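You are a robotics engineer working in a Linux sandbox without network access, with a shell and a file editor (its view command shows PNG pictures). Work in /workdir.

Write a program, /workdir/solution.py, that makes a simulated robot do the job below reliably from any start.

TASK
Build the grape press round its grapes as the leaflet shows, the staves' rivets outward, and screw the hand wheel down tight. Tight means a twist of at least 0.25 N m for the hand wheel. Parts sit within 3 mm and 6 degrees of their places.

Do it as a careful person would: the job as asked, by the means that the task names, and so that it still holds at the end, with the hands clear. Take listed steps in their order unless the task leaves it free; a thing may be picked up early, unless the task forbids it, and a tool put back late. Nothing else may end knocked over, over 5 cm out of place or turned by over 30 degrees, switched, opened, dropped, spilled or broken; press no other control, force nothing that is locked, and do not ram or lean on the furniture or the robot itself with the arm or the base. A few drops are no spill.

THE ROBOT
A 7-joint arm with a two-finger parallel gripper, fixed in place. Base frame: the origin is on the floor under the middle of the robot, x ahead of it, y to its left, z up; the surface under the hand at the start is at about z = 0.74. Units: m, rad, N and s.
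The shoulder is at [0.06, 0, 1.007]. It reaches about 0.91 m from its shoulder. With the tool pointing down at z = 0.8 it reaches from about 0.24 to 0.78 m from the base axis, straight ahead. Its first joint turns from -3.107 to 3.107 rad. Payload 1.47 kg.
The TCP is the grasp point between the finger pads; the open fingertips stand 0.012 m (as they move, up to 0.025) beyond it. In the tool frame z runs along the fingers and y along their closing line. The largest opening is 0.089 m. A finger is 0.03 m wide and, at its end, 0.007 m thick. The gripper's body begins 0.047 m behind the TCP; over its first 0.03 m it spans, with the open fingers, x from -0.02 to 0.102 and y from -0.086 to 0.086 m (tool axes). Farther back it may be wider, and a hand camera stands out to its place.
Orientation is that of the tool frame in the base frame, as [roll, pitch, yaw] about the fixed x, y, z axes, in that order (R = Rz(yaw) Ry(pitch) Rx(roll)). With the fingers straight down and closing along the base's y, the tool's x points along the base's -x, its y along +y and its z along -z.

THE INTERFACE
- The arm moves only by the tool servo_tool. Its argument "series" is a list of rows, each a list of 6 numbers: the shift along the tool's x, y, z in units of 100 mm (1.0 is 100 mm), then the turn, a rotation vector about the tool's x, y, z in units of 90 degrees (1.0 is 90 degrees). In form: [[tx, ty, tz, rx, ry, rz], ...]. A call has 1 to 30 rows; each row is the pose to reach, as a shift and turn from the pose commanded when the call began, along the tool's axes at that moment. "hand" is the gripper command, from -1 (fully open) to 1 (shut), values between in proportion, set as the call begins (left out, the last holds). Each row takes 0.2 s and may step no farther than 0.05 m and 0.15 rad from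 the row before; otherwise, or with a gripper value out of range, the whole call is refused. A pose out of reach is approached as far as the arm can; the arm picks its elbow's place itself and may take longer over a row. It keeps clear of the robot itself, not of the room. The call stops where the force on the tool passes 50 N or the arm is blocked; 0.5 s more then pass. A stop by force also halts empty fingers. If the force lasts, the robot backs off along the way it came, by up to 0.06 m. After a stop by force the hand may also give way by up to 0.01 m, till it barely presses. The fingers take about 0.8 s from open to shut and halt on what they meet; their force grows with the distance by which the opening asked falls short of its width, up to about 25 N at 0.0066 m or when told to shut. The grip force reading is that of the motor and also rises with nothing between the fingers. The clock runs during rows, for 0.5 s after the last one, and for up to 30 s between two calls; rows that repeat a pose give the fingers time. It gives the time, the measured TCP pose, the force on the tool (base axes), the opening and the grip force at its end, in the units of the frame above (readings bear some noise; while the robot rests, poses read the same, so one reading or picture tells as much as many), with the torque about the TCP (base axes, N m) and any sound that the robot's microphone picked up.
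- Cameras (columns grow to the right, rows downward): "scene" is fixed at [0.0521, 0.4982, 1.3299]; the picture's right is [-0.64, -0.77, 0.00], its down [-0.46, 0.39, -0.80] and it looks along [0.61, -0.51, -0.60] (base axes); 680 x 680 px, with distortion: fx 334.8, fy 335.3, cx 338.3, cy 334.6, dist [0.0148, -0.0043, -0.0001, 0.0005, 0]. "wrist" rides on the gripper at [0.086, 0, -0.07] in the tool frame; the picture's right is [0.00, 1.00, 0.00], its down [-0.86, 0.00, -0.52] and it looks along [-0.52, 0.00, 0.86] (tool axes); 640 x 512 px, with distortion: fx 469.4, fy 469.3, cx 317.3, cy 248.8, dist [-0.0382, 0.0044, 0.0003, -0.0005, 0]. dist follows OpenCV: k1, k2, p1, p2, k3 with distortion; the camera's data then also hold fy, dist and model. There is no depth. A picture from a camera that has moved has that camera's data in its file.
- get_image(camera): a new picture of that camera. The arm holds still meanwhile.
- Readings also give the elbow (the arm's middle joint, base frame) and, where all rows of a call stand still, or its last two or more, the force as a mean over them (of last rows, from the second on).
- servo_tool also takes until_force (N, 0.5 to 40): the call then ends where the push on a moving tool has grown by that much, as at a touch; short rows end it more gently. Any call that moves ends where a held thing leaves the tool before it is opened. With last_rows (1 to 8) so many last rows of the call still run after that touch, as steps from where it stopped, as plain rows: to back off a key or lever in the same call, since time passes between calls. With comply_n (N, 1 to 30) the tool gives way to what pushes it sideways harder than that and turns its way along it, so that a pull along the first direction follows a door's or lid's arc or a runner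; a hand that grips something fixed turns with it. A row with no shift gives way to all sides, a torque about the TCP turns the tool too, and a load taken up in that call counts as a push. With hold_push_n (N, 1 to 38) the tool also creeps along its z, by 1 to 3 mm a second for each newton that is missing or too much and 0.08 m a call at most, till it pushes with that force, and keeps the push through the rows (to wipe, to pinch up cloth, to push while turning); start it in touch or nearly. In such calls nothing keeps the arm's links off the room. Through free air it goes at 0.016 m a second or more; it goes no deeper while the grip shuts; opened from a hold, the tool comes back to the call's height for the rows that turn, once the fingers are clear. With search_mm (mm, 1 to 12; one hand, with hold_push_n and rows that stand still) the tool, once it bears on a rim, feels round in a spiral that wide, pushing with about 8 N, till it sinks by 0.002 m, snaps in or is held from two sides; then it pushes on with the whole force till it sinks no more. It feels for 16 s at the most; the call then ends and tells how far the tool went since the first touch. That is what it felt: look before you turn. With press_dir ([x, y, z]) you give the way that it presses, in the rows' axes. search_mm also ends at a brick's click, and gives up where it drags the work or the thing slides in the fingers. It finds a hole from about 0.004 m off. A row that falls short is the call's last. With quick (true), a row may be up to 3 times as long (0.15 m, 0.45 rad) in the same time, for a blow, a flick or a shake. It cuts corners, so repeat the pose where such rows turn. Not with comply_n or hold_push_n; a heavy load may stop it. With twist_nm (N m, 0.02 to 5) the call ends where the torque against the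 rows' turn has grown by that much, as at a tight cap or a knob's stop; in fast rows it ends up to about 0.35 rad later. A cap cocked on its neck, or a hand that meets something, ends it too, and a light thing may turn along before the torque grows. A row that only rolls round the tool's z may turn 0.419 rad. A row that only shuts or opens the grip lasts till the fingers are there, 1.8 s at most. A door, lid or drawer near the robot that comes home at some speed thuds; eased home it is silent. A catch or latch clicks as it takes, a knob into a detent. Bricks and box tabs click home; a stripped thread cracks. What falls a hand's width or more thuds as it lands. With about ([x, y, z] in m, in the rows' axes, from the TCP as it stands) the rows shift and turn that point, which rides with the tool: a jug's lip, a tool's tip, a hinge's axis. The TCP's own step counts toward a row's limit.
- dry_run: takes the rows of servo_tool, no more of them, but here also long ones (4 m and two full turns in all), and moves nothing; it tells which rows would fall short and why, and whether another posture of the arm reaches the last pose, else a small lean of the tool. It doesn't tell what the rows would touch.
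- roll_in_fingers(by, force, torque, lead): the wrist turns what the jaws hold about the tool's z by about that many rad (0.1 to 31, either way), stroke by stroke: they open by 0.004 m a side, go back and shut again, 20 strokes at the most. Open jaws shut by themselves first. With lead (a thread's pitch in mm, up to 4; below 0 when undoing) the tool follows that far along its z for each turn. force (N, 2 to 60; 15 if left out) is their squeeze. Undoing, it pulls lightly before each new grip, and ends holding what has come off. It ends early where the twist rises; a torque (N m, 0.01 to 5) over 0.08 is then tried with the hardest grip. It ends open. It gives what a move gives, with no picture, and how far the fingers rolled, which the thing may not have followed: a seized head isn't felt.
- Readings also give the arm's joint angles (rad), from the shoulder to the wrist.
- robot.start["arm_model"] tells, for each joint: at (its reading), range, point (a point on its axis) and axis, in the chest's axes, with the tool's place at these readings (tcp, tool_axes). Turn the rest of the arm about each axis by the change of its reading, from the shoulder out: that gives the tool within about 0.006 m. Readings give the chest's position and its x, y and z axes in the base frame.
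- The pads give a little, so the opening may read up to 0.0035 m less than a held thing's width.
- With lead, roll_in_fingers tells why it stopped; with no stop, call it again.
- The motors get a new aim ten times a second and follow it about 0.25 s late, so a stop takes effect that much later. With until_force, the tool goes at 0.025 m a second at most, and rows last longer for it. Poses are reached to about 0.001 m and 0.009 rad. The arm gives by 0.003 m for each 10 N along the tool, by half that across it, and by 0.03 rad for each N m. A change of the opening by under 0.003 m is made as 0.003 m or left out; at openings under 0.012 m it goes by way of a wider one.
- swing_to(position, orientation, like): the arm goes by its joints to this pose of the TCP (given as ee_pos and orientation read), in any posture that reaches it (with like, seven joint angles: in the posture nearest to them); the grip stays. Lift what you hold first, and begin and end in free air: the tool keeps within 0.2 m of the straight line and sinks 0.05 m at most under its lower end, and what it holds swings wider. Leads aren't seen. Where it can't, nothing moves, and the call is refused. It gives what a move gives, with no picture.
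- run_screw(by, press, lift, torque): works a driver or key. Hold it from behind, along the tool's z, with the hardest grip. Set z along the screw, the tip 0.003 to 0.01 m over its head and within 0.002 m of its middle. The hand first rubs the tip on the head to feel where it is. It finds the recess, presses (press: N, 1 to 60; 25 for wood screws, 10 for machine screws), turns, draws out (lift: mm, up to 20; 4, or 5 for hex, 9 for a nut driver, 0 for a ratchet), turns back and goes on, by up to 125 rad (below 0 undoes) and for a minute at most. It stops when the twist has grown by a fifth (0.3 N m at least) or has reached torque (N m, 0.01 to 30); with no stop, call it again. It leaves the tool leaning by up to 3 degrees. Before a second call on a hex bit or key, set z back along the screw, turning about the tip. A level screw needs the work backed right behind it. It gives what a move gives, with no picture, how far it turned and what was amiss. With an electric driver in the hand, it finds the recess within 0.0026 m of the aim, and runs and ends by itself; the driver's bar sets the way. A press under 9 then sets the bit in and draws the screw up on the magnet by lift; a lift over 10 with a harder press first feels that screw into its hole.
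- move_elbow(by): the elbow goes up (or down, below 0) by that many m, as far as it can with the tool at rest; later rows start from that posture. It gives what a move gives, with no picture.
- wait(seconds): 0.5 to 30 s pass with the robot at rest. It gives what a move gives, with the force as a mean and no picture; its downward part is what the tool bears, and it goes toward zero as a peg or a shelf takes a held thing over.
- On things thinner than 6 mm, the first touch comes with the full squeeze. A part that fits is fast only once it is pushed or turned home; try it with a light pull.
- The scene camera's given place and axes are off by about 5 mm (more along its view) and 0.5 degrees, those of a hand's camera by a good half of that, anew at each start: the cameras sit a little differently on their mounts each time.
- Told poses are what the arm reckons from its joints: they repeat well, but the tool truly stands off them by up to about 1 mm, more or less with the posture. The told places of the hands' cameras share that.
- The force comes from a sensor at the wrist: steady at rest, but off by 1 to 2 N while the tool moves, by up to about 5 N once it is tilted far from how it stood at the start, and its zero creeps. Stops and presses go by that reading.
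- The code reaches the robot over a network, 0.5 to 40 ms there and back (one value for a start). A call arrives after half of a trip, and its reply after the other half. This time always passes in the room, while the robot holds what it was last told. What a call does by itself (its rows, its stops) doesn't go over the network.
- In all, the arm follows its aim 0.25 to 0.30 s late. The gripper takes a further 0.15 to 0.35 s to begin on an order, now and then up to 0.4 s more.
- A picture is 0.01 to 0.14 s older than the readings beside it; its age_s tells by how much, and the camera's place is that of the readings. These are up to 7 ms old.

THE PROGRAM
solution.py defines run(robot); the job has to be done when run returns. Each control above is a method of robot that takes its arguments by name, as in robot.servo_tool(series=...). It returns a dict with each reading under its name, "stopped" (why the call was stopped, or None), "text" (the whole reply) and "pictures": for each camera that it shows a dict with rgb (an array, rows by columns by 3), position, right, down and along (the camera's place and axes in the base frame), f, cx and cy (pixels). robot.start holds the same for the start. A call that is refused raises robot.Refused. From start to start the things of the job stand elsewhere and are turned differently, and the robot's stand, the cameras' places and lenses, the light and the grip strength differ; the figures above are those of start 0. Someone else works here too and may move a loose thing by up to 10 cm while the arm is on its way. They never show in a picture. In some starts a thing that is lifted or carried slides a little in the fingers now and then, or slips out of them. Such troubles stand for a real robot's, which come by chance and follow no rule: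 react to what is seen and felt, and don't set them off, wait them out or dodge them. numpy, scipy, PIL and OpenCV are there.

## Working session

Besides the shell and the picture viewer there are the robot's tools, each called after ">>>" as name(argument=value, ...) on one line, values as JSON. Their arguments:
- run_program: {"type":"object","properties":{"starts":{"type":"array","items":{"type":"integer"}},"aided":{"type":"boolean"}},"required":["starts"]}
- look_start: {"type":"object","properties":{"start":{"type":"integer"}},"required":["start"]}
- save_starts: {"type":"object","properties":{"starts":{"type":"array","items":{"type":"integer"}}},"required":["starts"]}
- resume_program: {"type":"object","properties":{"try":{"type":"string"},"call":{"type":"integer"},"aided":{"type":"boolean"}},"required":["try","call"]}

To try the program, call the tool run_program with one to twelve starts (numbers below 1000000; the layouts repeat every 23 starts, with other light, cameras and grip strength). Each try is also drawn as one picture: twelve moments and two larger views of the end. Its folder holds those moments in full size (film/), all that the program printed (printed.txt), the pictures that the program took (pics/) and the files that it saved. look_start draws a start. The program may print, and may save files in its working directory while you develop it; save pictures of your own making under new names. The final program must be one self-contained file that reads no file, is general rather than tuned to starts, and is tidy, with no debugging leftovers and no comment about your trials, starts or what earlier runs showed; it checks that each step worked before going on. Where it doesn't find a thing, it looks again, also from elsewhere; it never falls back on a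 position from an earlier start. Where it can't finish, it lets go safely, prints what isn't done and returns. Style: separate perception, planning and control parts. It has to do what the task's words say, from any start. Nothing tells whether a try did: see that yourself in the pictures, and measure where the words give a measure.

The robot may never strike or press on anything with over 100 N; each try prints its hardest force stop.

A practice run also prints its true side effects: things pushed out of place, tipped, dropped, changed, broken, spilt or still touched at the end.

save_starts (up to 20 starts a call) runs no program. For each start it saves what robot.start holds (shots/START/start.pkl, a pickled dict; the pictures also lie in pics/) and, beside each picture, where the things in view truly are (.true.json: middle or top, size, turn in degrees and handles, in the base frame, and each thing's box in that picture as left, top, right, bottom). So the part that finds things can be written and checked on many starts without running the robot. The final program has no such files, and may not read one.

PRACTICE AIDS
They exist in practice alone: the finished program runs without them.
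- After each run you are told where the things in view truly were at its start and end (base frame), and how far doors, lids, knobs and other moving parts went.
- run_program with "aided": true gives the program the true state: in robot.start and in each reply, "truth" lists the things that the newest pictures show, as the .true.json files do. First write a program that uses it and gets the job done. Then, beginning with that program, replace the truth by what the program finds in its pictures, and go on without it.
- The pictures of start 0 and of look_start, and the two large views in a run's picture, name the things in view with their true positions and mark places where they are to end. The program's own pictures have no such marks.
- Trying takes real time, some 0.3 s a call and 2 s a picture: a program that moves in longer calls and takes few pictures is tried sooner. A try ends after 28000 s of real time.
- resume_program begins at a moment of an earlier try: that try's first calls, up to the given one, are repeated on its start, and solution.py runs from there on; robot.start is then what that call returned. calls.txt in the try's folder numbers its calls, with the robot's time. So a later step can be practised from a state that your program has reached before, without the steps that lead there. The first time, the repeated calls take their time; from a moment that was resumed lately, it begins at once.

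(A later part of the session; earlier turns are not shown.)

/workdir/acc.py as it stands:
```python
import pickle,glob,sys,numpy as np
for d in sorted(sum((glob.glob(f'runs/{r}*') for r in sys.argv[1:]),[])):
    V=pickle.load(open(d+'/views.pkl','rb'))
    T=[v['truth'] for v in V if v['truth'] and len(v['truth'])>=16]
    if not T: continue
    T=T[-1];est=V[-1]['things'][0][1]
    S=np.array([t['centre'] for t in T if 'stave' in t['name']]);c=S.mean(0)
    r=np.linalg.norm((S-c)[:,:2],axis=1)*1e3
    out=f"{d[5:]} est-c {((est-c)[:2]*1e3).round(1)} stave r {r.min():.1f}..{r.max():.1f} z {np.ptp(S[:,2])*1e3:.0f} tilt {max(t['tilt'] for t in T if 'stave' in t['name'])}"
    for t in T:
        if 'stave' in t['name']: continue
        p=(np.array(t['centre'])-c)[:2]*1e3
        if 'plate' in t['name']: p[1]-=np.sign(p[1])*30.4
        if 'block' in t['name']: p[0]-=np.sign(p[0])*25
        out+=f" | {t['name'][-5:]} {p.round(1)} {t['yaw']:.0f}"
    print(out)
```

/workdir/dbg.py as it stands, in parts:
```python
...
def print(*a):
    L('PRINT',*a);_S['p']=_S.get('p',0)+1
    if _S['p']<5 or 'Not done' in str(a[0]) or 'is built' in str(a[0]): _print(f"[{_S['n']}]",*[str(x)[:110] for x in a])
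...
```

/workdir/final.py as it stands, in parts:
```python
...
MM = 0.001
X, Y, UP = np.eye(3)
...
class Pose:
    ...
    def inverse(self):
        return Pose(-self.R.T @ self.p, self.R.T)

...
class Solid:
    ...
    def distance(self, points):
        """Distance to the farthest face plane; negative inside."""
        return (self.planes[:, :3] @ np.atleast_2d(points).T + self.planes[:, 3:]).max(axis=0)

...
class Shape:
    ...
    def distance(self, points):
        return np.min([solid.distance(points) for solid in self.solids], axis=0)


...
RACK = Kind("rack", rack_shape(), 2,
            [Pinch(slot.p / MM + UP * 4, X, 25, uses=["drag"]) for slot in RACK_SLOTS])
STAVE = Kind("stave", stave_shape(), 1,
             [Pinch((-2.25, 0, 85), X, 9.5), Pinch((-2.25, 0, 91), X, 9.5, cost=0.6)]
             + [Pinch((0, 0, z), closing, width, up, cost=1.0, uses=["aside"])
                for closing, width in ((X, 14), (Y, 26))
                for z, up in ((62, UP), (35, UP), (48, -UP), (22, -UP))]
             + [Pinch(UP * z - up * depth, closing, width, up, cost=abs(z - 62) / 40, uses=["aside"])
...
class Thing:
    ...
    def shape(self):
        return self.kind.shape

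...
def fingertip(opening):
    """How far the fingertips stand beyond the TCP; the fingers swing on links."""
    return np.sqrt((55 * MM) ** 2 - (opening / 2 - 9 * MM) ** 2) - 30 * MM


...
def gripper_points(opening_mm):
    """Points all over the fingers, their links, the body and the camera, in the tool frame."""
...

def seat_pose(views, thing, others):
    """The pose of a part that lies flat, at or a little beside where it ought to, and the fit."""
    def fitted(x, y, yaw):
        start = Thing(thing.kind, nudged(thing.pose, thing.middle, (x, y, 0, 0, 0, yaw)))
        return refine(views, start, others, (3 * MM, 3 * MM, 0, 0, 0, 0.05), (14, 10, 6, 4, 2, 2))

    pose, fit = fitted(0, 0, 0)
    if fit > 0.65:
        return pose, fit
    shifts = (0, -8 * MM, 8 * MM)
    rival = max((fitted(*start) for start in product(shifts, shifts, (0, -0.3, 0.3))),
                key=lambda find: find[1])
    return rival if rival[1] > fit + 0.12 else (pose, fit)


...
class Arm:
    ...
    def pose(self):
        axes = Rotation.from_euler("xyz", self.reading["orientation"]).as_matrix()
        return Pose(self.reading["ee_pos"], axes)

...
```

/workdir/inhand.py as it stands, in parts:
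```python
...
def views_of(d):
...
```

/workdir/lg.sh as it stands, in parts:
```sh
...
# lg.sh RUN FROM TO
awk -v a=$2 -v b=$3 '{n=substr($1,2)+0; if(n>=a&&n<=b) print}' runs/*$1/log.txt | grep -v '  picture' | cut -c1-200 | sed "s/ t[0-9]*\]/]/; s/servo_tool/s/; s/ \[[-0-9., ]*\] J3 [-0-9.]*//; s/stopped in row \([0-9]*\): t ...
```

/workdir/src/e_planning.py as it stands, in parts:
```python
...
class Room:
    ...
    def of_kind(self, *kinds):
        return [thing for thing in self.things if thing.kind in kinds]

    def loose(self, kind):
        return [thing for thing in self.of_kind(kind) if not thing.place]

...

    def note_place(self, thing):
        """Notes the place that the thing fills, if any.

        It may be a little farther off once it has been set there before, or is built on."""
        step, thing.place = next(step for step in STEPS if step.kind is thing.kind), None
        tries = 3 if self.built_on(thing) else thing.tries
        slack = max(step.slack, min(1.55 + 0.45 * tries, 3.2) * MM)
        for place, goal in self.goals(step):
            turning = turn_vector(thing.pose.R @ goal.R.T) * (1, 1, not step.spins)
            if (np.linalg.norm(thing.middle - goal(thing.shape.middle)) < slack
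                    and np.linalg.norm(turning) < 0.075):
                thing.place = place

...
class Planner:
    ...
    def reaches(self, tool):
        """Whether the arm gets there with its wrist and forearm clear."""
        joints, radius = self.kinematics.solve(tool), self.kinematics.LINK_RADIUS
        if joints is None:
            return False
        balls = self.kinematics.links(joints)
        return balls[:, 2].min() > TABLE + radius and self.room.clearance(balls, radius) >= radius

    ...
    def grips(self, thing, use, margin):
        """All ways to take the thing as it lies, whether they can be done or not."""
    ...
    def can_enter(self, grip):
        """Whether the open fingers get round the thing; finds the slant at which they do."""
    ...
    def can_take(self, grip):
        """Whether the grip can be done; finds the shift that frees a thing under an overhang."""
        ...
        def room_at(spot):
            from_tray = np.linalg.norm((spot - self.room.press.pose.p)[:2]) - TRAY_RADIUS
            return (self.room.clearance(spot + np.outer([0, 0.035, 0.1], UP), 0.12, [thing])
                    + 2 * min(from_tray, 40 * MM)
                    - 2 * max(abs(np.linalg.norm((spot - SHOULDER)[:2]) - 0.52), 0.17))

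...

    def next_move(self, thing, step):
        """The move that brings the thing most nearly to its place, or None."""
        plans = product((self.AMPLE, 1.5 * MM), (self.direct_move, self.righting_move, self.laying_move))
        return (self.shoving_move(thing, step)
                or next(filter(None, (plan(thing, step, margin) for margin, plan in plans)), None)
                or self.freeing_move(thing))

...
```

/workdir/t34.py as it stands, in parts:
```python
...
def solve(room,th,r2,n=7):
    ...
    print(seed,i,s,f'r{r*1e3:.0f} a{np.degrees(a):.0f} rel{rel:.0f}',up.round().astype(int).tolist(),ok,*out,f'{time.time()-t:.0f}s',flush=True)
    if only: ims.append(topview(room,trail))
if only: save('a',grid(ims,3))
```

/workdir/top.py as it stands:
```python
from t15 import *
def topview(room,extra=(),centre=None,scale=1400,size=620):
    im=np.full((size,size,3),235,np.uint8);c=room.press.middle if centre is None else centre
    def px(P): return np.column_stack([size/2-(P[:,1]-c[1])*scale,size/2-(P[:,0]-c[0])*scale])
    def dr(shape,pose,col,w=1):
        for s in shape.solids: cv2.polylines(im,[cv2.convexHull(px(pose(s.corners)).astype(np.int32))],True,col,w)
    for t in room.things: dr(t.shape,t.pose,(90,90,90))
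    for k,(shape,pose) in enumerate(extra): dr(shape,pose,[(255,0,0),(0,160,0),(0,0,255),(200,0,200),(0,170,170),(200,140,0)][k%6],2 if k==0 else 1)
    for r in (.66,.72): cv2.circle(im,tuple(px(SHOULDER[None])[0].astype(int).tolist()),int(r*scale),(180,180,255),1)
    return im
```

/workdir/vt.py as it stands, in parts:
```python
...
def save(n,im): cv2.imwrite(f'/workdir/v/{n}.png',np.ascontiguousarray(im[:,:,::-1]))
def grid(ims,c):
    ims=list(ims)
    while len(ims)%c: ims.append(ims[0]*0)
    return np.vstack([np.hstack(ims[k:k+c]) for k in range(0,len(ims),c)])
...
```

>>> run_program(starts=[189,190,191,192,193,194,195,196,197,198,199,201], aided=true)

```text
start 189: the simulator could not run this start; take another

start 190: the program ran to its end; ended at 1021 s after 402 calls; force stops 0; side effects: none; picture: runs/037_start190/film.png
truly, at the start (base frame, m): oak stave middle [0.517, 0.454, 0.807], turned 94.0 degrees; oak stave middle [0.521, 0.405, 0.807], turned 94.0 degrees; oak stave middle [0.524, 0.355, 0.807], turned 94.0 degrees; oak stave middle [0.575, 0.459, 0.807], turned 94.0 degrees; oak stave middle [0.578, 0.409, 0.807], turned 94.0 degrees; oak stave middle [0.582, 0.359, 0.807], turned 94.0 degrees; oak stave middle [0.462, 0.003, 0.807], turned -102.0 degrees; oak stave middle [0.452, -0.046, 0.807], turned -102.0 degrees; oak stave middle [0.441, -0.095, 0.807], turned -102.0 degrees; oak stave middle [0.519, -0.01, 0.807], turned -102.0 degrees; oak stave middle [0.508, -0.058, 0.807], turned -102.0 degrees; oak stave middle [0.497, -0.107, 0.807], turned -102.0 degrees; press hoop middle [0.354, 0.383, 0.748], turned 16.0 degrees; half plate middle [0.316, -0.018, 0.758], turned -115.0 degrees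; dark block middle [0.582, -0.022, 0.752], turned 84.0 degrees; half plate middle [0.392, -0.374, 0.758], turned 119.0 degrees
truly, at the end (base frame, m): oak stave middle [0.485, 0.21, 0.831], turned 60.0 degrees; oak stave middle [0.45, 0.22, 0.831], turned 90.0 degrees; oak stave middle [0.415, 0.21, 0.831], turned 120.0 degrees; oak stave middle [0.509, 0.185, 0.831], turned 30.0 degrees; oak stave middle [0.381, 0.151, 0.831], turned 180.0 degrees; oak stave middle [0.39, 0.185, 0.831], turned 149.0 degrees; oak stave middle [0.416, 0.09, 0.831], turned -120.0 degrees; oak stave middle [0.485, 0.09, 0.831], turned -60.0 degrees; oak stave middle [0.45, 0.081, 0.831], turned -90.0 degrees; oak stave middle [0.39, 0.115, 0.831], turned -150.0 degrees; oak stave middle [0.519, 0.151, 0.831], turned 0.0 degrees; oak stave middle [0.51, 0.116, 0.831], turned -30.0 degrees; press hoop middle [0.45, 0.149, 0.864], turned -89.0 degrees; half plate middle [0.449, 0.181, 0.864], turned 91.0 degrees; dark block middle [0.424, 0.15, 0.874], turned 91.0 degrees; half plate middle [0.449, 0.121, 0.864], turned -90.0 degrees
[402] The press is built and tight.

start 191: the simulator could not run this start; take another

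start 192: the simulator could not run this start; take another

start 193: the program ran to its end; ended at 1092 s after 421 calls; force stops 0; side effects: none; picture: runs/037_start193/film.png
truly, at the start (base frame, m): oak stave middle [0.613, 0.218, 0.807], turned 102.0 degrees; oak stave middle [0.623, 0.169, 0.807], turned 102.0 degrees; oak stave middle [0.634, 0.12, 0.807], turned 102.0 degrees; oak stave middle [0.67, 0.23, 0.807], turned 102.0 degrees; oak stave middle [0.68, 0.181, 0.807], turned 102.0 degrees; oak stave middle [0.69, 0.132, 0.807], turned 102.0 degrees; oak stave middle [0.669, -0.112, 0.807], turned -96.0 degrees; oak stave middle [0.664, -0.161, 0.807], turned -96.0 degrees; oak stave middle [0.658, -0.211, 0.807], turned -96.0 degrees; oak stave middle [0.726, -0.118, 0.807], turned -96.0 degrees; oak stave middle [0.721, -0.167, 0.807], turned -96.0 degrees; oak stave middle [0.716, -0.217, 0.807], turned -96.0 degrees; press hoop middle [0.486, 0.262, 0.748], turned 92.0 degrees; half plate middle [0.403, -0.188, 0.758], turned 170.0 degrees; dark block middle [0.503, -0.256, 0.752], turned -62.0 degrees; half plate middle [0.498, -0.382, 0.758], turned -110.0 degrees
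truly, at the end (base frame, m): oak stave middle [0.635, 0.06, 0.831], turned 60.0 degrees; oak stave middle [0.566, 0.06, 0.831], turned 120.0 degrees; oak stave middle [0.6, 0.069, 0.831], turned 90.0 degrees; oak stave middle [0.669, 0.0, 0.831], turned 0.0 degrees; oak stave middle [0.66, 0.034, 0.831], turned 30.0 degrees; oak stave middle [0.54, 0.035, 0.831], turned 150.0 degrees; oak stave middle [0.6, -0.069, 0.831], turned -90.0 degrees; oak stave middle [0.565, -0.06, 0.831], turned -121.0 degrees; oak stave middle [0.635, -0.06, 0.831], turned -60.0 degrees; oak stave middle [0.54, -0.035, 0.831], turned -150.0 degrees; oak stave middle [0.66, -0.034, 0.831], turned -30.0 degrees; oak stave middle [0.53, 0.0, 0.831], turned -179.0 degrees; press hoop middle [0.601, 0.001, 0.864], turned 90.0 degrees; half plate middle [0.6, -0.03, 0.864], turned -90.0 degrees; dark block middle [0.625, -0.001, 0.874], turned -90.0 degrees; half plate middle [0.6, 0.031, 0.864], turned 90.0 degrees
[421] The press is built and tight.

start 194: the program ran to its end; ended at 1099 s after 438 calls; force stops 0; side effects: none; picture: runs/037_start194/film.png
truly, at the start (base frame, m): oak stave middle [0.59, 0.39, 0.807], turned 76.0 degrees; oak stave middle [0.578, 0.342, 0.807], turned 76.0 degrees; oak stave middle [0.566, 0.293, 0.807], turned 76.0 degrees; oak stave middle [0.646, 0.376, 0.807], turned 76.0 degrees; oak stave middle [0.634, 0.328, 0.807], turned 76.0 degrees; oak stave middle [0.622, 0.279, 0.807], turned 76.0 degrees; oak stave middle [0.628, -0.021, 0.807], turned -121.0 degrees; oak stave middle [0.602, -0.063, 0.807], turned -121.0 degrees; oak stave middle [0.576, -0.106, 0.807], turned -121.0 degrees; oak stave middle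 [0.677, -0.051, 0.807], turned -121.0 degrees; oak stave middle [0.651, -0.094, 0.807], turned -121.0 degrees; oak stave middle [0.625, -0.136, 0.807], turned -121.0 degrees; press hoop middle [0.415, 0.305, 0.748], turned -104.0 degrees; half plate middle [0.411, 0.015, 0.758], turned 38.0 degrees; dark block middle [0.617, -0.219, 0.752], turned -170.0 degrees; half plate middle [0.407, -0.108, 0.758], turned 79.0 degrees
truly, at the end (base frame, m): oak stave middle [0.584, 0.16, 0.831], turned 60.0 degrees; oak stave middle [0.55, 0.169, 0.831], turned 90.0 degrees; oak stave middle [0.516, 0.16, 0.831], turned 120.0 degrees; oak stave middle [0.481, 0.101, 0.831], turned -180.0 degrees; oak stave middle [0.61, 0.135, 0.831], turned 30.0 degrees; oak stave middle [0.49, 0.135, 0.831], turned 150.0 degrees; oak stave middle [0.516, 0.04, 0.831], turned -120.0 degrees; oak stave middle [0.585, 0.04, 0.831], turned -60.0 degrees; oak stave middle [0.55, 0.03, 0.831], turned -90.0 degrees; oak stave middle [0.619, 0.101, 0.831], turned 0.0 degrees; oak stave middle [0.49, 0.065, 0.831], turned -151.0 degrees; oak stave middle [0.61, 0.066, 0.831], turned -30.0 degrees; press hoop middle [0.549, 0.1, 0.864], turned -91.0 degrees; half plate middle [0.551, 0.131, 0.864], turned 90.0 degrees; dark block middle [0.576, 0.101, 0.874], turned -89.0 degrees; half plate middle [0.551, 0.07, 0.864], turned -90.0 degrees
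[283] half plate: the fingers closed to 0 mm
[314] dark block: the part left the fingers
[438] The press is built and tight.

start 195: the program ran to its end; ended at 1415 s after 591 calls; force stops 0; side effects: none; picture: runs/037_start195/film.png
truly, at the start (base frame, m): oak stave middle [0.621, 0.321, 0.807], turned 100.0 degrees; oak stave middle [0.629, 0.272, 0.807], turned 100.0 degrees; oak stave middle [0.638, 0.222, 0.807], turned 100.0 degrees; oak stave middle [0.678, 0.331, 0.807], turned 100.0 degrees; oak stave middle [0.686, 0.282, 0.807], turned 100.0 degrees; oak stave middle [0.695, 0.232, 0.807], turned 100.0 degrees; oak stave middle [0.637, -0.115, 0.807], turned -57.0 degrees; oak stave middle [0.665, -0.157, 0.807], turned -57.0 degrees; oak stave middle [0.692, -0.199, 0.807], turned -57.0 degrees; oak stave middle [0.686, -0.083, 0.807], turned -57.0 degrees; oak stave middle [0.713, -0.125, 0.807], turned -57.0 degrees; oak stave middle [0.741, -0.167, 0.807], turned -57.0 degrees; press hoop middle [0.492, 0.33, 0.748], turned 93.0 degrees; half plate middle [0.443, -0.082, 0.758], turned 7.0 degrees; dark block middle [0.619, -0.37, 0.752], turned 128.0 degrees; half plate middle [0.806, -0.335, 0.758], turned -124.0 degrees
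truly, at the end (base frame, m): oak stave middle [0.54, 0.135, 0.831], turned 151.0 degrees; oak stave middle [0.6, 0.17, 0.831], turned 90.0 degrees; oak stave middle [0.565, 0.161, 0.831], turned 120.0 degrees; oak stave middle [0.531, 0.101, 0.831], turned -180.0 degrees; oak stave middle [0.66, 0.135, 0.831], turned 31.0 degrees; oak stave middle [0.635, 0.161, 0.831], turned 60.0 degrees; oak stave middle [0.6, 0.031, 0.831], turned -90.0 degrees; oak stave middle [0.635, 0.04, 0.831], turned -60.0 degrees; oak stave middle [0.66, 0.066, 0.831], turned -30.0 degrees; oak stave middle [0.565, 0.04, 0.831], turned -120.0 degrees; oak stave middle [0.54, 0.065, 0.831], turned -150.0 degrees; oak stave middle [0.669, 0.1, 0.831], turned 0.0 degrees; press hoop middle [0.6, 0.101, 0.864], turned 90.0 degrees; half plate middle [0.599, 0.131, 0.864], turned 90.0 degrees; dark block middle [0.625, 0.102, 0.874], turned -90.0 degrees; half plate middle [0.601, 0.07, 0.864], turned -91.0 degrees
[321] half plate: the part left the fingers
[382] dark block: the part left the fingers
[503] washer: it doesn't go in
[535] hand wheel: the part left the fingers
[591] The press is built and tight.

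start 196: the program ran to its end; ended at 1241 s after 487 calls; force stops 0; side effects: none; picture: runs/037_start196/film.png
truly, at the start (base frame, m): oak stave middle [0.639, 0.224, 0.807], turned 63.0 degrees; oak stave middle [0.616, 0.179, 0.807], turned 63.0 degrees; oak stave middle [0.594, 0.135, 0.807], turned 63.0 degrees; oak stave middle [0.691, 0.197, 0.807], turned 63.0 degrees; oak stave middle [0.668, 0.153, 0.807], turned 63.0 degrees; oak stave middle [0.645, 0.108, 0.807], turned 63.0 degrees; oak stave middle [0.597, -0.227, 0.807], turned -63.0 degrees; oak stave middle [0.619, -0.272, 0.807], turned -63.0 degrees; oak stave middle [0.641, -0.317, 0.807], turned -63.0 degrees; oak stave middle [0.649, -0.201, 0.807], turned -63.0 degrees; oak stave middle [0.671, -0.246, 0.807], turned -63.0 degrees; oak stave middle [0.693, -0.291, 0.807], turned -63.0 degrees; press hoop middle [0.392, 0.161, 0.748], turned 79.0 degrees; half plate middle [0.397, -0.111, 0.758], turned -104.0 degrees; dark block middle [0.563, -0.418, 0.752], turned -85.0 degrees; half plate middle [0.435, -0.275, 0.758], turned -141.0 degrees
truly, at the end (base frame, m): oak stave middle [0.49, 0.035, 0.831], turned 150.0 degrees; oak stave middle [0.515, 0.061, 0.831], turned 120.0 degrees; oak stave middle [0.55, 0.069, 0.831], turned 90.0 degrees; oak stave middle [0.619, 0.0, 0.831], turned 0.0 degrees; oak stave middle [0.61, 0.035, 0.831], turned 30.0 degrees; oak stave middle [0.585, 0.06, 0.831], turned 60.0 degrees; oak stave middle [0.55, -0.069, 0.831], turned -89.0 degrees; oak stave middle [0.515, -0.06, 0.831], turned -120.0 degrees; oak stave middle [0.61, -0.034, 0.831], turned -29.0 degrees; oak stave middle [0.585, -0.06, 0.831],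 turned -60.0 degrees; oak stave middle [0.49, -0.035, 0.831], turned -150.0 degrees; oak stave middle [0.48, 0.0, 0.831], turned -180.0 degrees; press hoop middle [0.55, 0.001, 0.864], turned 90.0 degrees; half plate middle [0.551, -0.03, 0.864], turned -90.0 degrees; dark block middle [0.525, 0.0, 0.874], turned -90.0 degrees; half plate middle [0.55, 0.031, 0.864], turned 90.0 degrees
[64] stave: the part left the fingers
[335] half plate: the part left the fingers
[487] The press is built and tight.

start 197: the program ran to its end; ended at 1048 s after 411 calls; force stops 0; side effects: none; picture: runs/037_start197/film.png
truly, at the start (base frame, m): oak stave middle [0.603, 0.339, 0.807], turned 72.0 degrees; oak stave middle [0.588, 0.291, 0.807], turned 72.0 degrees; oak stave middle [0.573, 0.244, 0.807], turned 72.0 degrees; oak stave middle [0.659, 0.321, 0.807], turned 72.0 degrees; oak stave middle [0.643, 0.274, 0.807], turned 72.0 degrees; oak stave middle [0.628, 0.226, 0.807], turned 72.0 degrees; oak stave middle [0.621, -0.094, 0.807], turned -94.0 degrees; oak stave middle [0.617, -0.144, 0.807], turned -94.0 degrees; oak stave middle [0.614, -0.194, 0.807], turned -94.0 degrees; oak stave middle [0.679, -0.098, 0.807], turned -94.0 degrees; oak stave middle [0.675, -0.148, 0.807], turned -94.0 degrees; oak stave middle [0.672, -0.198, 0.807], turned -94.0 degrees; press hoop middle [0.419, 0.312, 0.748], turned -170.0 degrees; half plate middle [0.41, -0.007, 0.758], turned 148.0 degrees; dark block middle [0.67, -0.336, 0.752], turned 43.0 degrees; half plate middle [0.464, -0.201, 0.758], turned 85.0 degrees
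truly, at the end (base frame, m): oak stave middle [0.49, 0.085, 0.831], turned 150.0 degrees; oak stave middle [0.515, 0.111, 0.831], turned 120.0 degrees; oak stave middle [0.55, 0.12, 0.831], turned 90.0 degrees; oak stave middle [0.481, 0.05, 0.831], turned -180.0 degrees; oak stave middle [0.61, 0.085, 0.831], turned 30.0 degrees; oak stave middle [0.585, 0.11, 0.831], turned 60.0 degrees; oak stave middle [0.55, -0.019, 0.831], turned -90.0 degrees; oak stave middle [0.515, -0.01, 0.831], turned -120.0 degrees; oak stave middle [0.585, -0.009, 0.831], turned -60.0 degrees; oak stave middle [0.61, 0.015, 0.831], turned -30.0 degrees; oak stave middle [0.49, 0.015, 0.831], turned -150.0 degrees; oak stave middle [0.619, 0.051, 0.831], turned 0.0 degrees; press hoop middle [0.551, 0.05, 0.864], turned 90.0 degrees; half plate middle [0.551, 0.02, 0.864], turned -90.0 degrees; dark block middle [0.575, 0.05, 0.874], turned 90.0 degrees; half plate middle [0.551, 0.081, 0.864], turned 90.0 degrees
[411] The press is built and tight.

start 198: the program ran to its end; ended at 1154 s after 463 calls; force stops 0; side effects: none; picture: runs/037_start198/film.png
truly, at the start (base frame, m): oak stave middle [0.543, 0.348, 0.807], turned 106.0 degrees; oak stave middle [0.556, 0.299, 0.807], turned 106.0 degrees; oak stave middle [0.57, 0.251, 0.807], turned 106.0 degrees; oak stave middle [0.599, 0.363, 0.807], turned 106.0 degrees; oak stave middle [0.612, 0.315, 0.807], turned 106.0 degrees; oak stave middle [0.626, 0.267, 0.807], turned 106.0 degrees; oak stave middle [0.559, -0.142, 0.807], turned -56.0 degrees; oak stave middle [0.587, -0.184, 0.807], turned -56.0 degrees; oak stave middle [0.615, -0.226, 0.807], turned -56.0 degrees; oak stave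 middle [0.607, -0.11, 0.807], turned -56.0 degrees; oak stave middle [0.635, -0.152, 0.807], turned -56.0 degrees; oak stave middle [0.663, -0.193, 0.807], turned -56.0 degrees; press hoop middle [0.371, 0.288, 0.748], turned 58.0 degrees; half plate middle [0.396, 0.005, 0.758], turned 119.0 degrees; dark block middle [0.462, -0.386, 0.752], turned -5.0 degrees; half plate middle [0.384, -0.167, 0.758], turned 80.0 degrees
truly, at the end (base frame, m): oak stave middle [0.585, 0.11, 0.831], turned 60.0 degrees; oak stave middle [0.515, 0.111, 0.831], turned 120.0 degrees; oak stave middle [0.55, 0.12, 0.831], turned 90.0 degrees; oak stave middle [0.48, 0.051, 0.831], turned 180.0 degrees; oak stave middle [0.61, 0.085, 0.831], turned 30.0 degrees; oak stave middle [0.49, 0.085, 0.831], turned 150.0 degrees; oak stave middle [0.55, -0.019, 0.831], turned -90.0 degrees; oak stave middle [0.515, -0.01, 0.831], turned -120.0 degrees; oak stave middle [0.49, 0.015, 0.831], turned -150.0 degrees; oak stave middle [0.585, -0.009, 0.831], turned -60.0 degrees; oak stave middle [0.61, 0.015, 0.831], turned -30.0 degrees; oak stave middle [0.619, 0.051, 0.831], turned 0.0 degrees; press hoop middle [0.55, 0.051, 0.864], turned 90.0 degrees; half plate middle [0.551, 0.08, 0.864], turned 89.0 degrees; dark block middle [0.574, 0.052, 0.874], turned 91.0 degrees; half plate middle [0.55, 0.02, 0.864], turned -91.0 degrees
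[339] dark block: the part left the fingers
[463] The press is built and tight.

start 199: the simulator could not run this start; take another

start 201: the program ran to its end; ended at 1007 s after 388 calls; force stops 0; side effects: none; picture: runs/037_start201/film.png
truly, at the start (base frame, m): oak stave middle [0.574, 0.206, 0.807], turned 118.0 degrees; oak stave middle [0.598, 0.162, 0.807], turned 118.0 degrees; oak stave middle [0.622, 0.118, 0.807], turned 118.0 degrees; oak stave middle [0.625, 0.233, 0.807], turned 118.0 degrees; oak stave middle [0.649, 0.189, 0.807], turned 118.0 degrees; oak stave middle [0.673, 0.145, 0.807], turned 118.0 degrees; oak stave middle [0.612, -0.17, 0.807], turned -102.0 degrees; oak stave middle [0.602, -0.219, 0.807], turned -102.0 degrees; oak stave middle [0.592, -0.268, 0.807], turned -102.0 degrees; oak stave middle [0.669, -0.181, 0.807], turned -102.0 degrees; oak stave middle [0.659, -0.23, 0.807], turned -102.0 degrees; oak stave middle [0.649, -0.279, 0.807], turned -102.0 degrees; press hoop middle [0.71, 0.443, 0.748], turned 110.0 degrees; half plate middle [0.456, 0.143, 0.758], turned -20.0 degrees; dark block middle [0.763, -0.251, 0.752], turned 35.0 degrees; half plate middle [0.459, -0.282, 0.758], turned -70.0 degrees
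truly, at the end (base frame, m): oak stave middle [0.6, 0.069, 0.831], turned 90.0 degrees; oak stave middle [0.566, 0.06, 0.831], turned 120.0 degrees; oak stave middle [0.634, 0.06, 0.831], turned 59.0 degrees; oak stave middle [0.54, 0.035, 0.831], turned 150.0 degrees; oak stave middle [0.66, 0.035, 0.831], turned 30.0 degrees; oak stave middle [0.669, 0.0, 0.831], turned 0.0 degrees; oak stave middle [0.6, -0.069, 0.831], turned -90.0 degrees; oak stave middle [0.565, -0.06, 0.831], turned -120.0 degrees; oak stave middle [0.635, -0.06, 0.831], turned -59.0 degrees; oak stave middle [0.54, -0.035, 0.831], turned -150.0 degrees; oak stave middle [0.66, -0.034, 0.831], turned -30.0 degrees; oak stave middle [0.531, 0.0, 0.831], turned 180.0 degrees; press hoop middle [0.6, -0.001, 0.864], turned 92.0 degrees; half plate middle [0.601, -0.03, 0.864], turned -90.0 degrees; dark block middle [0.576, 0.0, 0.874], turned -90.0 degrees; half plate middle [0.601, 0.031, 0.864], turned 90.0 degrees
[388] The press is built and tight.
```

```bash
cd /workdir; ls runs | grep 037 | tr '\n' ' '; ls runs/037_start189 runs/037_start191 2>&1 | head; free -m | head -2; grep -c True /tmp/mc_old /tmp/mc_new; wc -l /tmp/mc_old /tmp/mc_new; paste -d'|' <(cut -d' ' -f2- /tmp/mc_old) <(cut -d']' -f2 /tmp/mc_new) | grep False; python3 acc.py 037 | sed 's/est-c.*tilt//' | cut -c1-200
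```

```text
037_start189 037_start190 037_start191 037_start192 037_start193 037_start194 037_start195 037_start196 037_start197 037_start198 037_start199 037_start201 runs/037_start189:
log.txt
pics
printed.txt
solution.py
views.pkl

runs/037_start191:
log.txt
pics
               total        used        free      shared  buff/cache   available
Mem:            3984         397        3525          13         306        3587
/tmp/mc_old:52
/tmp/mc_new:52
  60 /tmp/mc_old
  60 /tmp/mc_new
 120 total
4 96 r102 a180 rel85 [-1, 0, 0] False rake24 rake22 take:half plate 52s| False rake25 take:half plate 57s
8 92 r106 a73 rel-67 [-1, 0, 0] True rake24 drag take 8s| False rake39 drag 24s
11 92 r100 a304 rel79 [-1, 0, 0] False drag:rack 24s| False drag:rack 38s
16 90 r111 a77 rel-79 [-1, 0, 0] True rake74 drag take 6s| False rake40 64s
18 95 r113 a87 rel88 [-1, 0, 0] False rake74 rake24 rake23 rake23 245s| True rake75 rake25 rake25 rake38 drag take 903s
24 93 r106 a197 rel-75 [1, 0, 0] False take:half plate 31s| True rake14 drag take 33s
26 90 r109 a56 rel-81 [0, 1, 0] False rake73 take:washer 29s| False rake73 take:washer 65s
43 89 r118 a64 rel-61 [-1, 0, 0] False drag:rack 14s| True drag:rack rake24 take 34s
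44 88 r102 a285 rel-84 [-1, 0, 0] False rake39 rake37 rake38 drag:rack 93s| False rake22 drag:rack 81s
45 86 r106 a298 rel-72 [-1, 0, 0] False 5s| False 20s
57 89 r103 a54 rel-61 [1, 0, 0] True rake24 drag:rack rake24 drag take 37s| False rake38 drag rake40 rake40 drag:rack 48s
037_start189  0 |  hoop [-192.   210.2] -85 | plate [-219.  -101.4] 157 | block [-117.  -266.8] -56 | plate [-121.  -410.4] 15
037_start190  1 |  hoop [ 0.  -1.3] -89 | plate [-1.   0.3] 91 | block [-1.  -0.3] 91 | plate [-1.   1.1] -90
037_start191  0 |  hoop [-197.4  286.7] -163 | plate [-196.4  -70.8] -93 | block [ -85.4 -248.2] 65 | plate [-238.4 -191.9] 112
037_start192  0 |  hoop [-240.8  132.4] 127 | plate [-151.8 -186.2] 76 | block [-228.8 -215.6] -96 | plate [-172.8 -314.2] -22
037_start193  0 |  hoop [1. 1.] 90 | plate [-0.   0.4] -90 | block [-0. -1.] -90 | plate [-0.   0.6] 90
037_start194  1 |  hoop [-1.1 -0.2] -91 | plate [0.9 0.4] 90 | block [0.9 0.8] -89 | plate [0.9 0.2] -90
037_start195  0 |  hoop [0.  0.6] 90 | plate [-1.   0.2] 90 | block [0.  1.6] -90 | plate [ 1. -0.] -91
037_start196  0 |  hoop [0.1 0.8] 90 | plate [1.1 0.2] -90 | block [ 0.1 -0.2] -90 | plate [0.1 0.4] 90
037_start197  0 |  hoop [ 1.  -0.3] 90 | plate [1.  0.1] -90 | block [ 0.  -0.3] 90 | plate [1.  0.3] 90
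037_start198  0 |  hoop [0.1 0.6] 90 | plate [ 1.1 -0.8] 89 | block [-0.9  1.6] 91 | plate [ 0.1 -0. ] -91
037_start199  0 |  hoop [-185.7  303.2] 144 | plate [-212.7    4.6] -27 | block [ -20.7 -330.8] 0 | plate [-209.7 -182.4] -87
037_start201  0 |  hoop [ 0.  -1.1] 92 | plate [1.  0.3] -90 | block [ 1.  -0.1] -90 | plate [1.  0.5] 90
```

```bash
cd /workdir; for s in 190 193 194 195 196 197 198 201; do echo "== $s"; grep -E "PRINT|SLIDE|NOT IN|seat_pose" runs/037_start$s/log.txt | grep -B1 -A2 -E "NOT IN" | grep -v "^--" | sed "s/ t[0-9]*\]/]/; s/, /,/g; s/ [0-9.]*s$//; s/| truth.*//; s/esc.*to/to/; s/note_place//; s/seat_pose/sp/; s/next_move//;s/,0.0\]/]/; s/r\[[^]]*,/r[/" | cut -c1-130 | head -14; done
```

```text
== 190
[265] sp hoop n1 fit 0.40 d[-0.3,-2.3]r[1.1] 
[265]  hoop NOT IN PLACE
[271] sp hoop n3 fit 0.44 d[0.3,0.9]r[0.0] 
[287] sp half plate n1 fit 0.80 d[-0.9,-0.1]r[0.6] 
== 193
== 194
[314] PRINT dark block: the part left the fingers
[334]  dark block NOT IN PLACE
[350] sp dark block n1 fit 0.92 d[-0.3,0.3,-0.0]r[-0.2] 
[367] sp dark block n1 fit 0.91 d[0.7,0.1,-0.0]r[0.7] 
== 195
[264] sp hoop n1 fit 0.47 d[2.0,1.9]r[-1.0] 
[264]  hoop NOT IN PLACE
[271] sp hoop n3 fit 0.51 d[0.2,0.1]r[-0.0] 
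[271]  hoop NOT IN PLACE
[271]  hoop from (601.9,100.5,116.0,88.9,t0.0) lean 0.00 roll 1.2 open 19 to (599.7,98.5,116.0,89.9,t0.0) drop 0 SLIDE
[275]  hoop from (602.2,100.3,116.0,88.9,t0.0) lean 0.00 roll 1.2 open 19 to (599.7,98.5,116.0,89.9,t0.0) drop 0 SLIDE
[321] PRINT half plate: the part left the fingers
[341]  half plate NOT IN PLACE
[356] sp half plate n1 fit 0.78 d[0.9,-0.0]r[-0.7] 
[356] sp half plate n1 fit 0.94 d[0.2,-0.1]r[-0.1] 
[382] PRINT dark block: the part left the fingers
[423]  dark block NOT IN PLACE
[439] sp dark block n1 fit 0.88 d[0.0,2.1]r[-0.3] 
[439]  dark block NOT IN PLACE
== 196
[64] PRINT stave: the part left the fingers
[102]  stave NOT IN PLACE
[327] sp hoop n1 fit 0.45 d[0.1,0.7,-0.0]r[0.3] 
[335] PRINT half plate: the part left the fingers
[355]  half plate NOT IN PLACE
[370] sp half plate n1 fit 0.84 d[0.3,0.3]r[0.3] 
[386] sp half plate n1 fit 0.82 d[0.4,-0.3]r[0.2] 
== 197
[262] sp hoop n1 fit 0.43 d[-1.5,-2.2]r[1.9] 
[262]  hoop NOT IN PLACE
[268] sp hoop n3 fit 0.47 d[0.3,0.1]r[0.1] 
[268]  hoop NOT IN PLACE
[268]  hoop from (550.3,48.5,116.0,-88.0,t0.0) lean 0.00 roll 1.3 open 19 to (551.4,50.7,116.0,-90.0,t0.0) drop 0 SLIDE
[272]  hoop from (550.4,48.5,116.0,-87.9,t0.0) lean 0.00 roll 1.3 open 19 to (551.4,50.7,116.0,-90.0,t0.0) drop 0 SLIDE
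== 198
[264] sp hoop n1 fit 0.41 d[0.0,-2.0]r[-2.4] 
[264]  hoop NOT IN PLACE
[270] sp hoop n3 fit 0.45 d[0.4,-0.2]r[0.2] 
[270]  hoop NOT IN PLACE
[270]  hoop from (550.1,48.5,116.0,87.8,t0.0) lean 0.00 roll 1.3 open 19 to (549.8,50.7,116.0,90.0,t0.0) drop 0 SLIDE
[274]  hoop from (550.3,48.2,116.0,87.9,t0.0) lean 0.00 roll 1.3 open 19 to (549.8,50.7,116.0,90.0,t0.0) drop 0 SLIDE
[339] PRINT dark block: the part left the fingers
[359]  dark block NOT IN PLACE
[378] sp dark block n1 fit 0.86 d[-0.5,1.5]r[0.5] 
[378] sp dark block n1 fit 0.70 d[-0.0,2.4,-0.0]r[0.5] 
[378]  dark block NOT IN PLACE
[384] sp dark block n3 fit 0.81 d[-0.1,-2.4]r[-0.4] 
[399] sp cross block n1 fit 0.94 d[-0.4,-0.1]r[-0.1] 
== 201
```

```bash
cd /workdir; for s in 189 191 192 199; do echo == $s; tail -n 2 runs/037_start$s/log.txt | cut -c1-150; ls runs/037_start$s | tr '\n' ' '; tail -n 3 runs/037_start$s/printed.txt; stat -c %y runs/037_start$s/log.txt; done; stat -c '%n %y' runs/037_start190/log.txt runs/037_start201/log.txt /tmp/mc_new /tmp/mc_old; cat /sys/fs/cgroup/memory.events 2>/dev/null; cat /sys/fs/cgroup/memory.max /sys/fs/cgroup/memory.peak 2>/dev/null
```

```text
== 189
[56 t126]   servo_tool 3 {} (600.8,-16.3,235.9,-0.1,t0.6) w14.7 F [-0.5, 0.2, -0.2] [-0.04, -0.06, -0.01] J3 -0.5 
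[57 t126]   picture
log.txt pics printed.txt solution.py views.pkl 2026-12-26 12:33:45.243388597 +0000
== 191
[57 t125]   servo_tool 16 {'until_force': 5.0} (602.9,176.1,121.6,0.6,t0.3) w27.1 F [0.1, -0.1, -0.4] [0.01, 0.02, 0.0] J3 0.3 
[58 t127]   servo_tool 3 {'hand': 1.0} (602.9,176.0,121.7,0.6,t0.3) w9.2 F [0.2, -0.3, -0.4] [0.02, 0.03, 0.0] J3 0.3 
log.txt pics printed.txt solution.py views.pkl 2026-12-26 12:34:06.259389366 +0000
== 192
[39 t85]   servo_tool 3 {} (634.3,369.1,256.1,33.0,t28.7) w88.7 F [-0.1, -0.1, -0.2] [0.03, -0.09, 0.04] J3 -0.2 
[40 t85]   picture
log.txt pics printed.txt solution.py views.pkl 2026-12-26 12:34:08.467389446 +0000
== 199
[37 t77] next_move stave from (443.8,-188.4,12.0,-90.2,t0.0) lean 0.00 roll 0.4 open 28 esc [0 0 0] to (499.8,-67.9,36.0,-90.0,t0.0) drop 0  0.1s
[38 t94]   servo_tool 21 {'hand': 0.38} (443.5,-185.7,304.5,-0.2,t0.1) w27.6 F [-0.2, 0.1, -0.1] [-0.02, -0.02, 0.0] J3 -0.9 
log.txt pics printed.txt solution.py views.pkl 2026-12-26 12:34:09.019389466 +0000
runs/037_start190/log.txt 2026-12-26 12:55:07.591435466 +0000
runs/037_start201/log.txt 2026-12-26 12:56:06.999437637 +0000
/tmp/mc_new 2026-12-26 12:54:37.543434368 +0000
/tmp/mc_old 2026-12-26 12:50:43.767425824 +0000
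```

```bash
cd /workdir; cat > t35.py <<'EOF'
import sys; sys.argv=['x','1','0']
exec(open('t34.py').read())
V,mk=views_of('runs/036_start177');v=[x for x in V if x['n']==128][0]
for i in range(6):
    room=room_at(v);th=room.things[-1];t=time.time()
    for s in room.loose(STAVE):
        if s is not th: s.rack=min(room.of_kind(RACK),key=lambda r:np.linalg.norm(r.middle-s.middle));s.slot=s.rack.pose.inverse()*s.pose
    class P(Planner):
        def plan(self,step,th): return self.next_move(th,step)
    Planner0=Planner;Planner=P
    print(solve(room,th,np.random.default_rng(i)),f'{time.time()-t:.0f}s',flush=True);Planner=Planner0
EOF
(OMP_NUM_THREADS=1 OLD=/tmp/src_bak9 timeout 250 python3 t35.py; echo new; OMP_NUM_THREADS=1 timeout 250 python3 t35.py) > /tmp/o1 2>&1 &
OMP_NUM_THREADS=1 timeout 500 python3 t34.py 1 60 4 8 16 45 57 11; wait; cat /tmp/o1
```

```text
1 4 96 r102 a180 rel85 [-1, 0, 0] False rake25 take:half plate 64s
1 8 92 r106 a73 rel-67 [-1, 0, 0] False rake39 drag 28s
1 11 92 r100 a304 rel79 [-1, 0, 0] False drag:rack 42s
1 16 90 r111 a77 rel-79 [-1, 0, 0] False rake40 26s
1 45 86 r106 a298 rel-72 [-1, 0, 0] False 14s
1 57 89 r103 a54 rel-61 [1, 0, 0] False rake38 drag rake40 rake40 drag:rack 43s
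(False, ['rake74']) 19s
(True, ['rake74', 'rake74', 'take']) 9s
(True, ['rake74', 'rake72', 'take']) 12s
(False, ['rake74']) 15s
(False, ['rake74']) 20s
(True, ['rake74', 'rake72', 'take']) 13s
new
(False, []) 18s
(False, []) 17s
(False, []) 18s
(False, []) 16s
(False, []) 17s
(False, []) 17s
```

View /workdir/v/a.png

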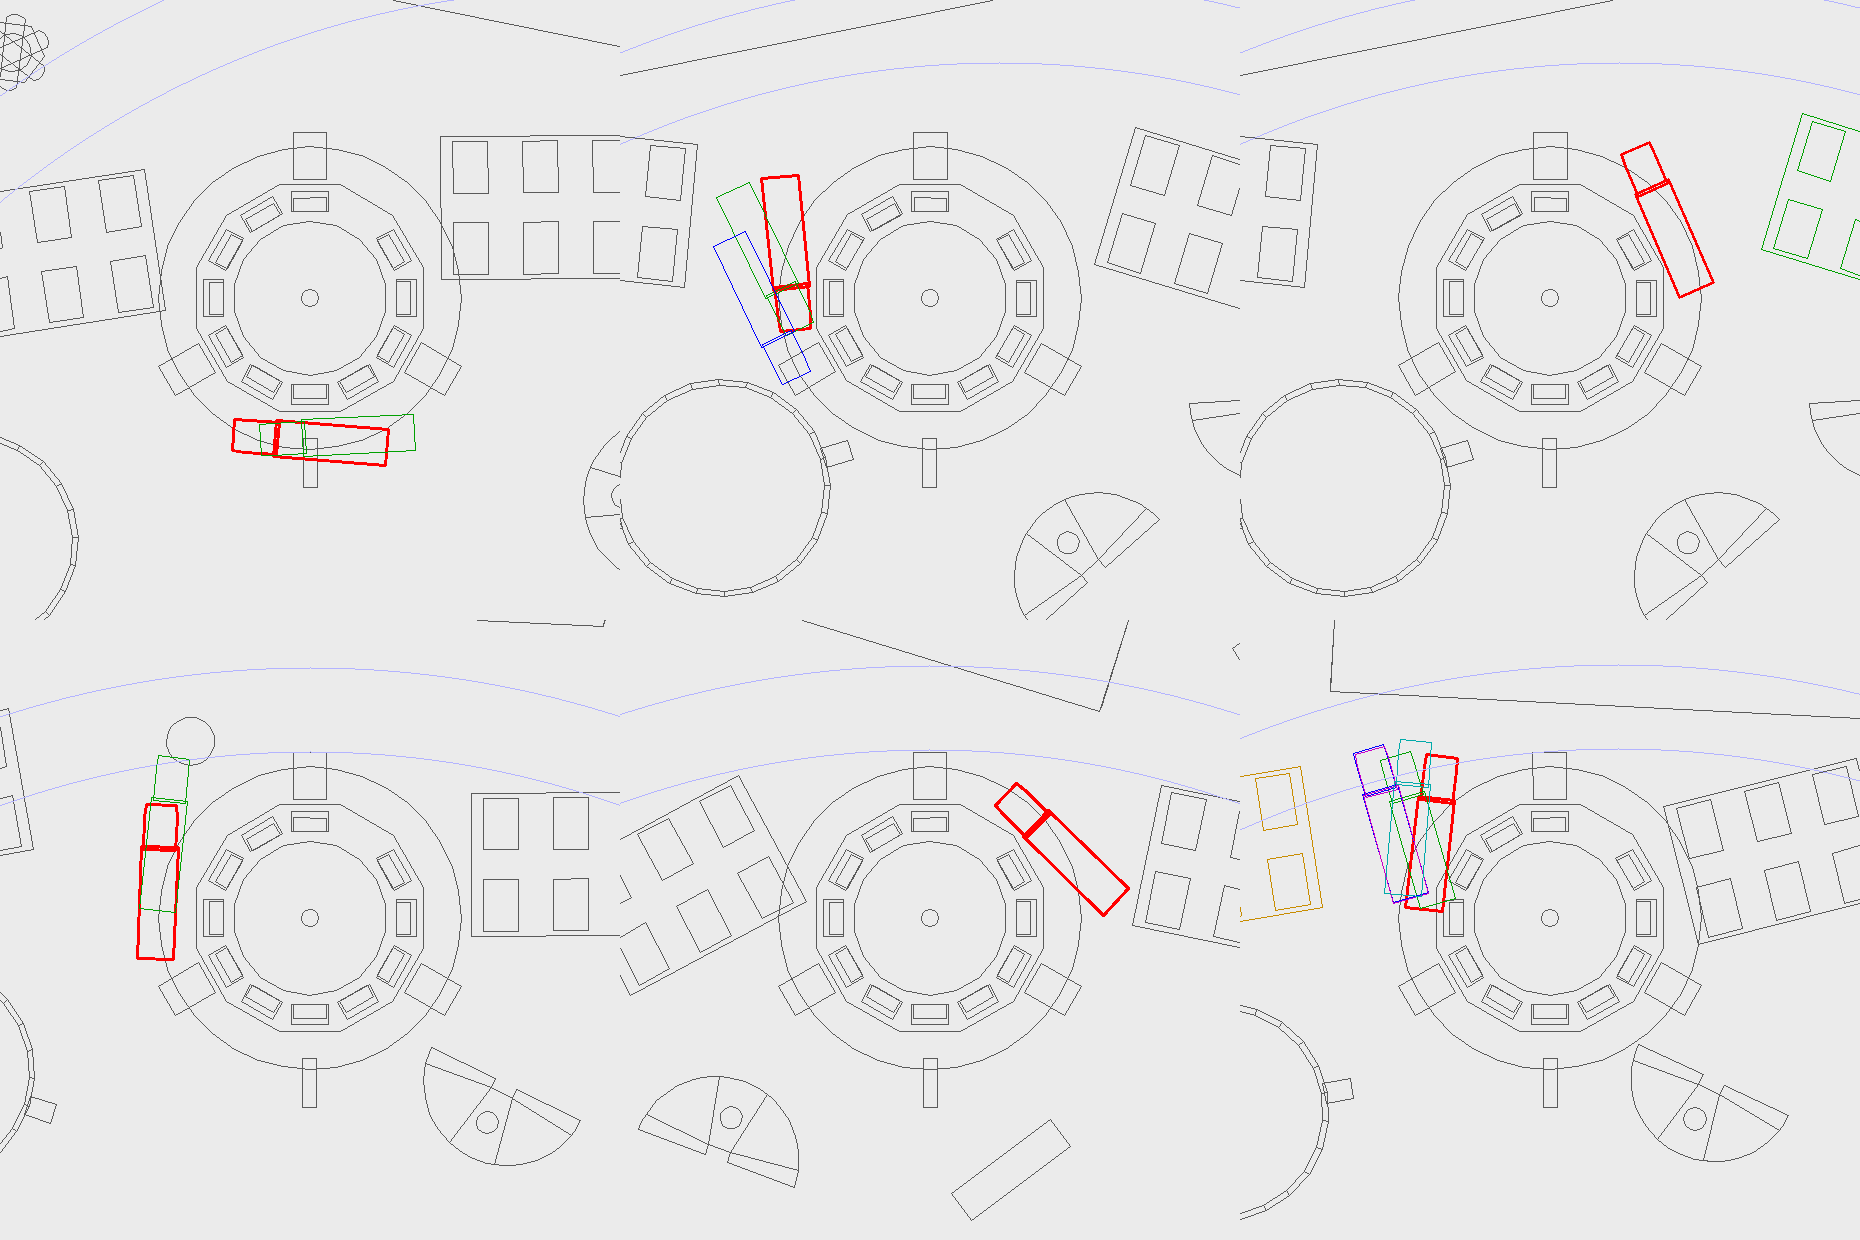

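```bash
cd /workdir; cat src/d_*.py | sed -n 1,125p
```

```text
# ======================================================================================
# Planning: the arm's reach
# ======================================================================================

SHOULDER = np.array([0.06, 0.0, 0.0])
CAMERA_MOUNT = Pose((0.0863, 0.0, -0.0706),
                    np.column_stack([(0, 1, 0), (-0.856, 0, -0.517), (-0.517, 0, 0.856)]))


def tool_axes(bearing, pitch=0.0):
    """Fingers down, the camera on the side of bearing; pitch swings the fingers that way."""
    down = np.column_stack([heading(bearing), heading(bearing - np.pi / 2), -UP])
    return down @ turn((0, pitch, 0))


def azimuth(point):
    return float(np.arctan2(point[1] - SHOULDER[1], point[0] - SHOULDER[0]))


def to_polar(pose):
    """A tool pose as azimuth, radius, height, two leans and the wrist's roll."""
    angle = azimuth(pose.p)
    axes = turn(-UP * angle) @ pose.R
    lean = unit(np.cross(-UP, axes[:, 2])) * np.arccos(np.clip(-axes[2, 2], -1, 1))
    roll = Pose(R=turn(-lean) @ axes).yaw
    return np.array([angle, np.hypot(*(pose.p - SHOULDER)[:2]), pose.p[2], *lean[:2], roll])


def from_polar(polar):
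    angle, radius, height, lean_x, lean_y, roll = polar
    return Pose(SHOULDER + heading(angle) * radius + UP * height,
                turn(UP * angle) @ turn((lean_x, lean_y, 0)) @ tool_axes(roll))


def shares(rows, eased):
    """How much of a way is done after each row; eased, it starts and ends gently."""
    count = int(np.ceil(max(rows * (1.5 if eased else 1), 1)))
    done = np.arange(1, count + 1) / count
    return done * done * (3 - 2 * done) if eased else done


def straight(start, goal, step, eased=False):
    """Poses along a straight line, without the first."""
    rows = max(np.linalg.norm(goal.p - start.p) / step,
               np.linalg.norm(turn_vector(goal.R @ start.R.T)) / 0.13)
    return [between(start, goal, share) for share in shares(rows, eased)]


def arc(start, goal, step, eased=False):
    """Poses round the robot's axis, so that the wrist never rolls through its stop."""
    first, last = to_polar(start), to_polar(goal)
    change = last - first
    length = np.linalg.norm(change[:3] * (max(first[1], last[1]), 1, 1))
    swing = abs(change[0] + change[5]) + np.linalg.norm(change[3:5]) * (1 + abs(change[0]))
    return [from_polar(first + change * s)
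            for s in shares(max(length / step, swing / 0.135), eased)]


def lean_of(tool):
    return float(np.arccos(np.clip(-tool.R[2, 2], -1, 1)))


def roll_of(tool):
    return abs(to_polar(tool)[5])


class Kinematics:
    """The arm's joints, with the elbow kept up."""

    MOVING = [0, 1, 3, 4, 5, 6]
    SPARE_REACH = 4 * MM
    LARGEST_ROLL = 2.65
    LINK_RADIUS = 65 * MM

    def __init__(self, start):
        model = start["arm_model"]
        chest = Pose(start["chest position"], np.array(start["chest axes"]).T)
        self.zero = np.array(model["at"])
        self.points = chest(model["point"])
        self.axes = unit(np.array(model["axis"]) @ chest.R.T)
        self.tool = chest * Pose(model["tcp"], np.array(model["tool_axes"]).T)
        self.low, self.high = (np.array(model["range"]) + (0.1, -0.1)).T

    def forward(self, joints):
        """The tool's pose, and a point on each joint's axis with that axis."""
        link, points, axes = Pose(), [], []
        turns = turn(self.axes * (joints - self.zero)[:, None])
        for point, axis, rotation in zip(self.points, self.axes, turns):
            points.append(link(point))
            axes.append(link.R @ axis)
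            link = link * Pose(point - rotation @ point, rotation)
        return link * self.tool, np.array(points), np.array(axes)

    def links(self, joints):
        """Middles of balls that fill the wrist and the forearm."""
        tool, points, axes = self.forward(joints)
        wrist = tool([(0, 0, -0.17), (0, 0, -0.21), (0, 0, -0.25)])
        return np.vstack([wrist, points[5] - np.outer(np.arange(0, 0.3, 0.04), axes[4])])

    def solve(self, pose):
        """Joint angles that reach the pose with a little to spare, or None."""
        polar = to_polar(pose)
        if abs(polar[5]) > self.LARGEST_ROLL:
            return None
        goal = pose.shifted(heading(polar[0]) * self.SPARE_REACH)
        joints = np.array([polar[0], 0.3, 0.0, 1.5, 0.0, 1.0, -polar[5]])
        weights = np.array([1, 1, 1, 0.3, 0.3, 0.3])
        for _ in range(25):
            tool, points, axes = self.forward(joints)
            error = np.r_[goal.p - tool.p, turn_vector(goal.R @ tool.R.T)] * weights
            if np.linalg.norm(error) < 0.5 * MM:
                return joints
            jacobian = (np.hstack([np.cross(axes, tool.p - points), axes])[self.MOVING] * weights).T
            change = jacobian.T @ np.linalg.solve(jacobian @ jacobian.T + 1e-4 * np.eye(6), error)
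            joints[self.MOVING] += change * min(1.0, 0.4 / np.abs(change).max())
            joints = np.clip(joints, self.low, self.high)
        return None
```

```bash
cd /workdir; cat > t36.py <<'EOF'
import sys; sys.argv=['x','1','60',sys.argv[1]]
src=open('t34.py').read().replace("if only: ims.append(topview(room,trail))","break")
exec(src.replace("if only: save('a',grid(ims,3))",""))
pl=Planner(kin,room)
from collections import Counter
for use in ('aside','drag'):
    C=Counter()
    for g in pl.grips(th,use,1.5*MM):
        z=round(g.hold(UP*fingertip(g.width))[2]*1e3,-1)
        if not th.shape.distance(g.hold(gripper_points(round(g.width/MM)))).min()>-2.2*MM: r='self'
        elif not pl.reaches(g.tool): r='reach'
        elif not pl.can_enter(g): r='enter'
        elif use=='aside' and not pl.can_take(g): r='escape'
        else: r='OK'
        C[r,z if r in('OK','escape') else 0]+=1
    print(use,dict(C))
EOF
OMP_NUM_THREADS=1 timeout 500 python3 t36.py 8 &  OMP_NUM_THREADS=1 timeout 500 python3 t36.py 57; wait
```

```text
1 8 92 r106 a73 rel-67 [-1, 0, 0] False rake39 drag 24s
aside {('reach', 0): 160, ('enter', 0): 27, ('escape', np.float64(20.0)): 1}
drag {('enter', 0): 17, ('reach', 0): 85, ('OK', np.float64(10.0)): 2}
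1 57 89 r103 a54 rel-61 [1, 0, 0] False rake38 drag rake40 rake40 drag:rack 39s
aside {('enter', 0): 20, ('reach', 0): 168}
drag {('enter', 0): 18, ('reach', 0): 86}
```

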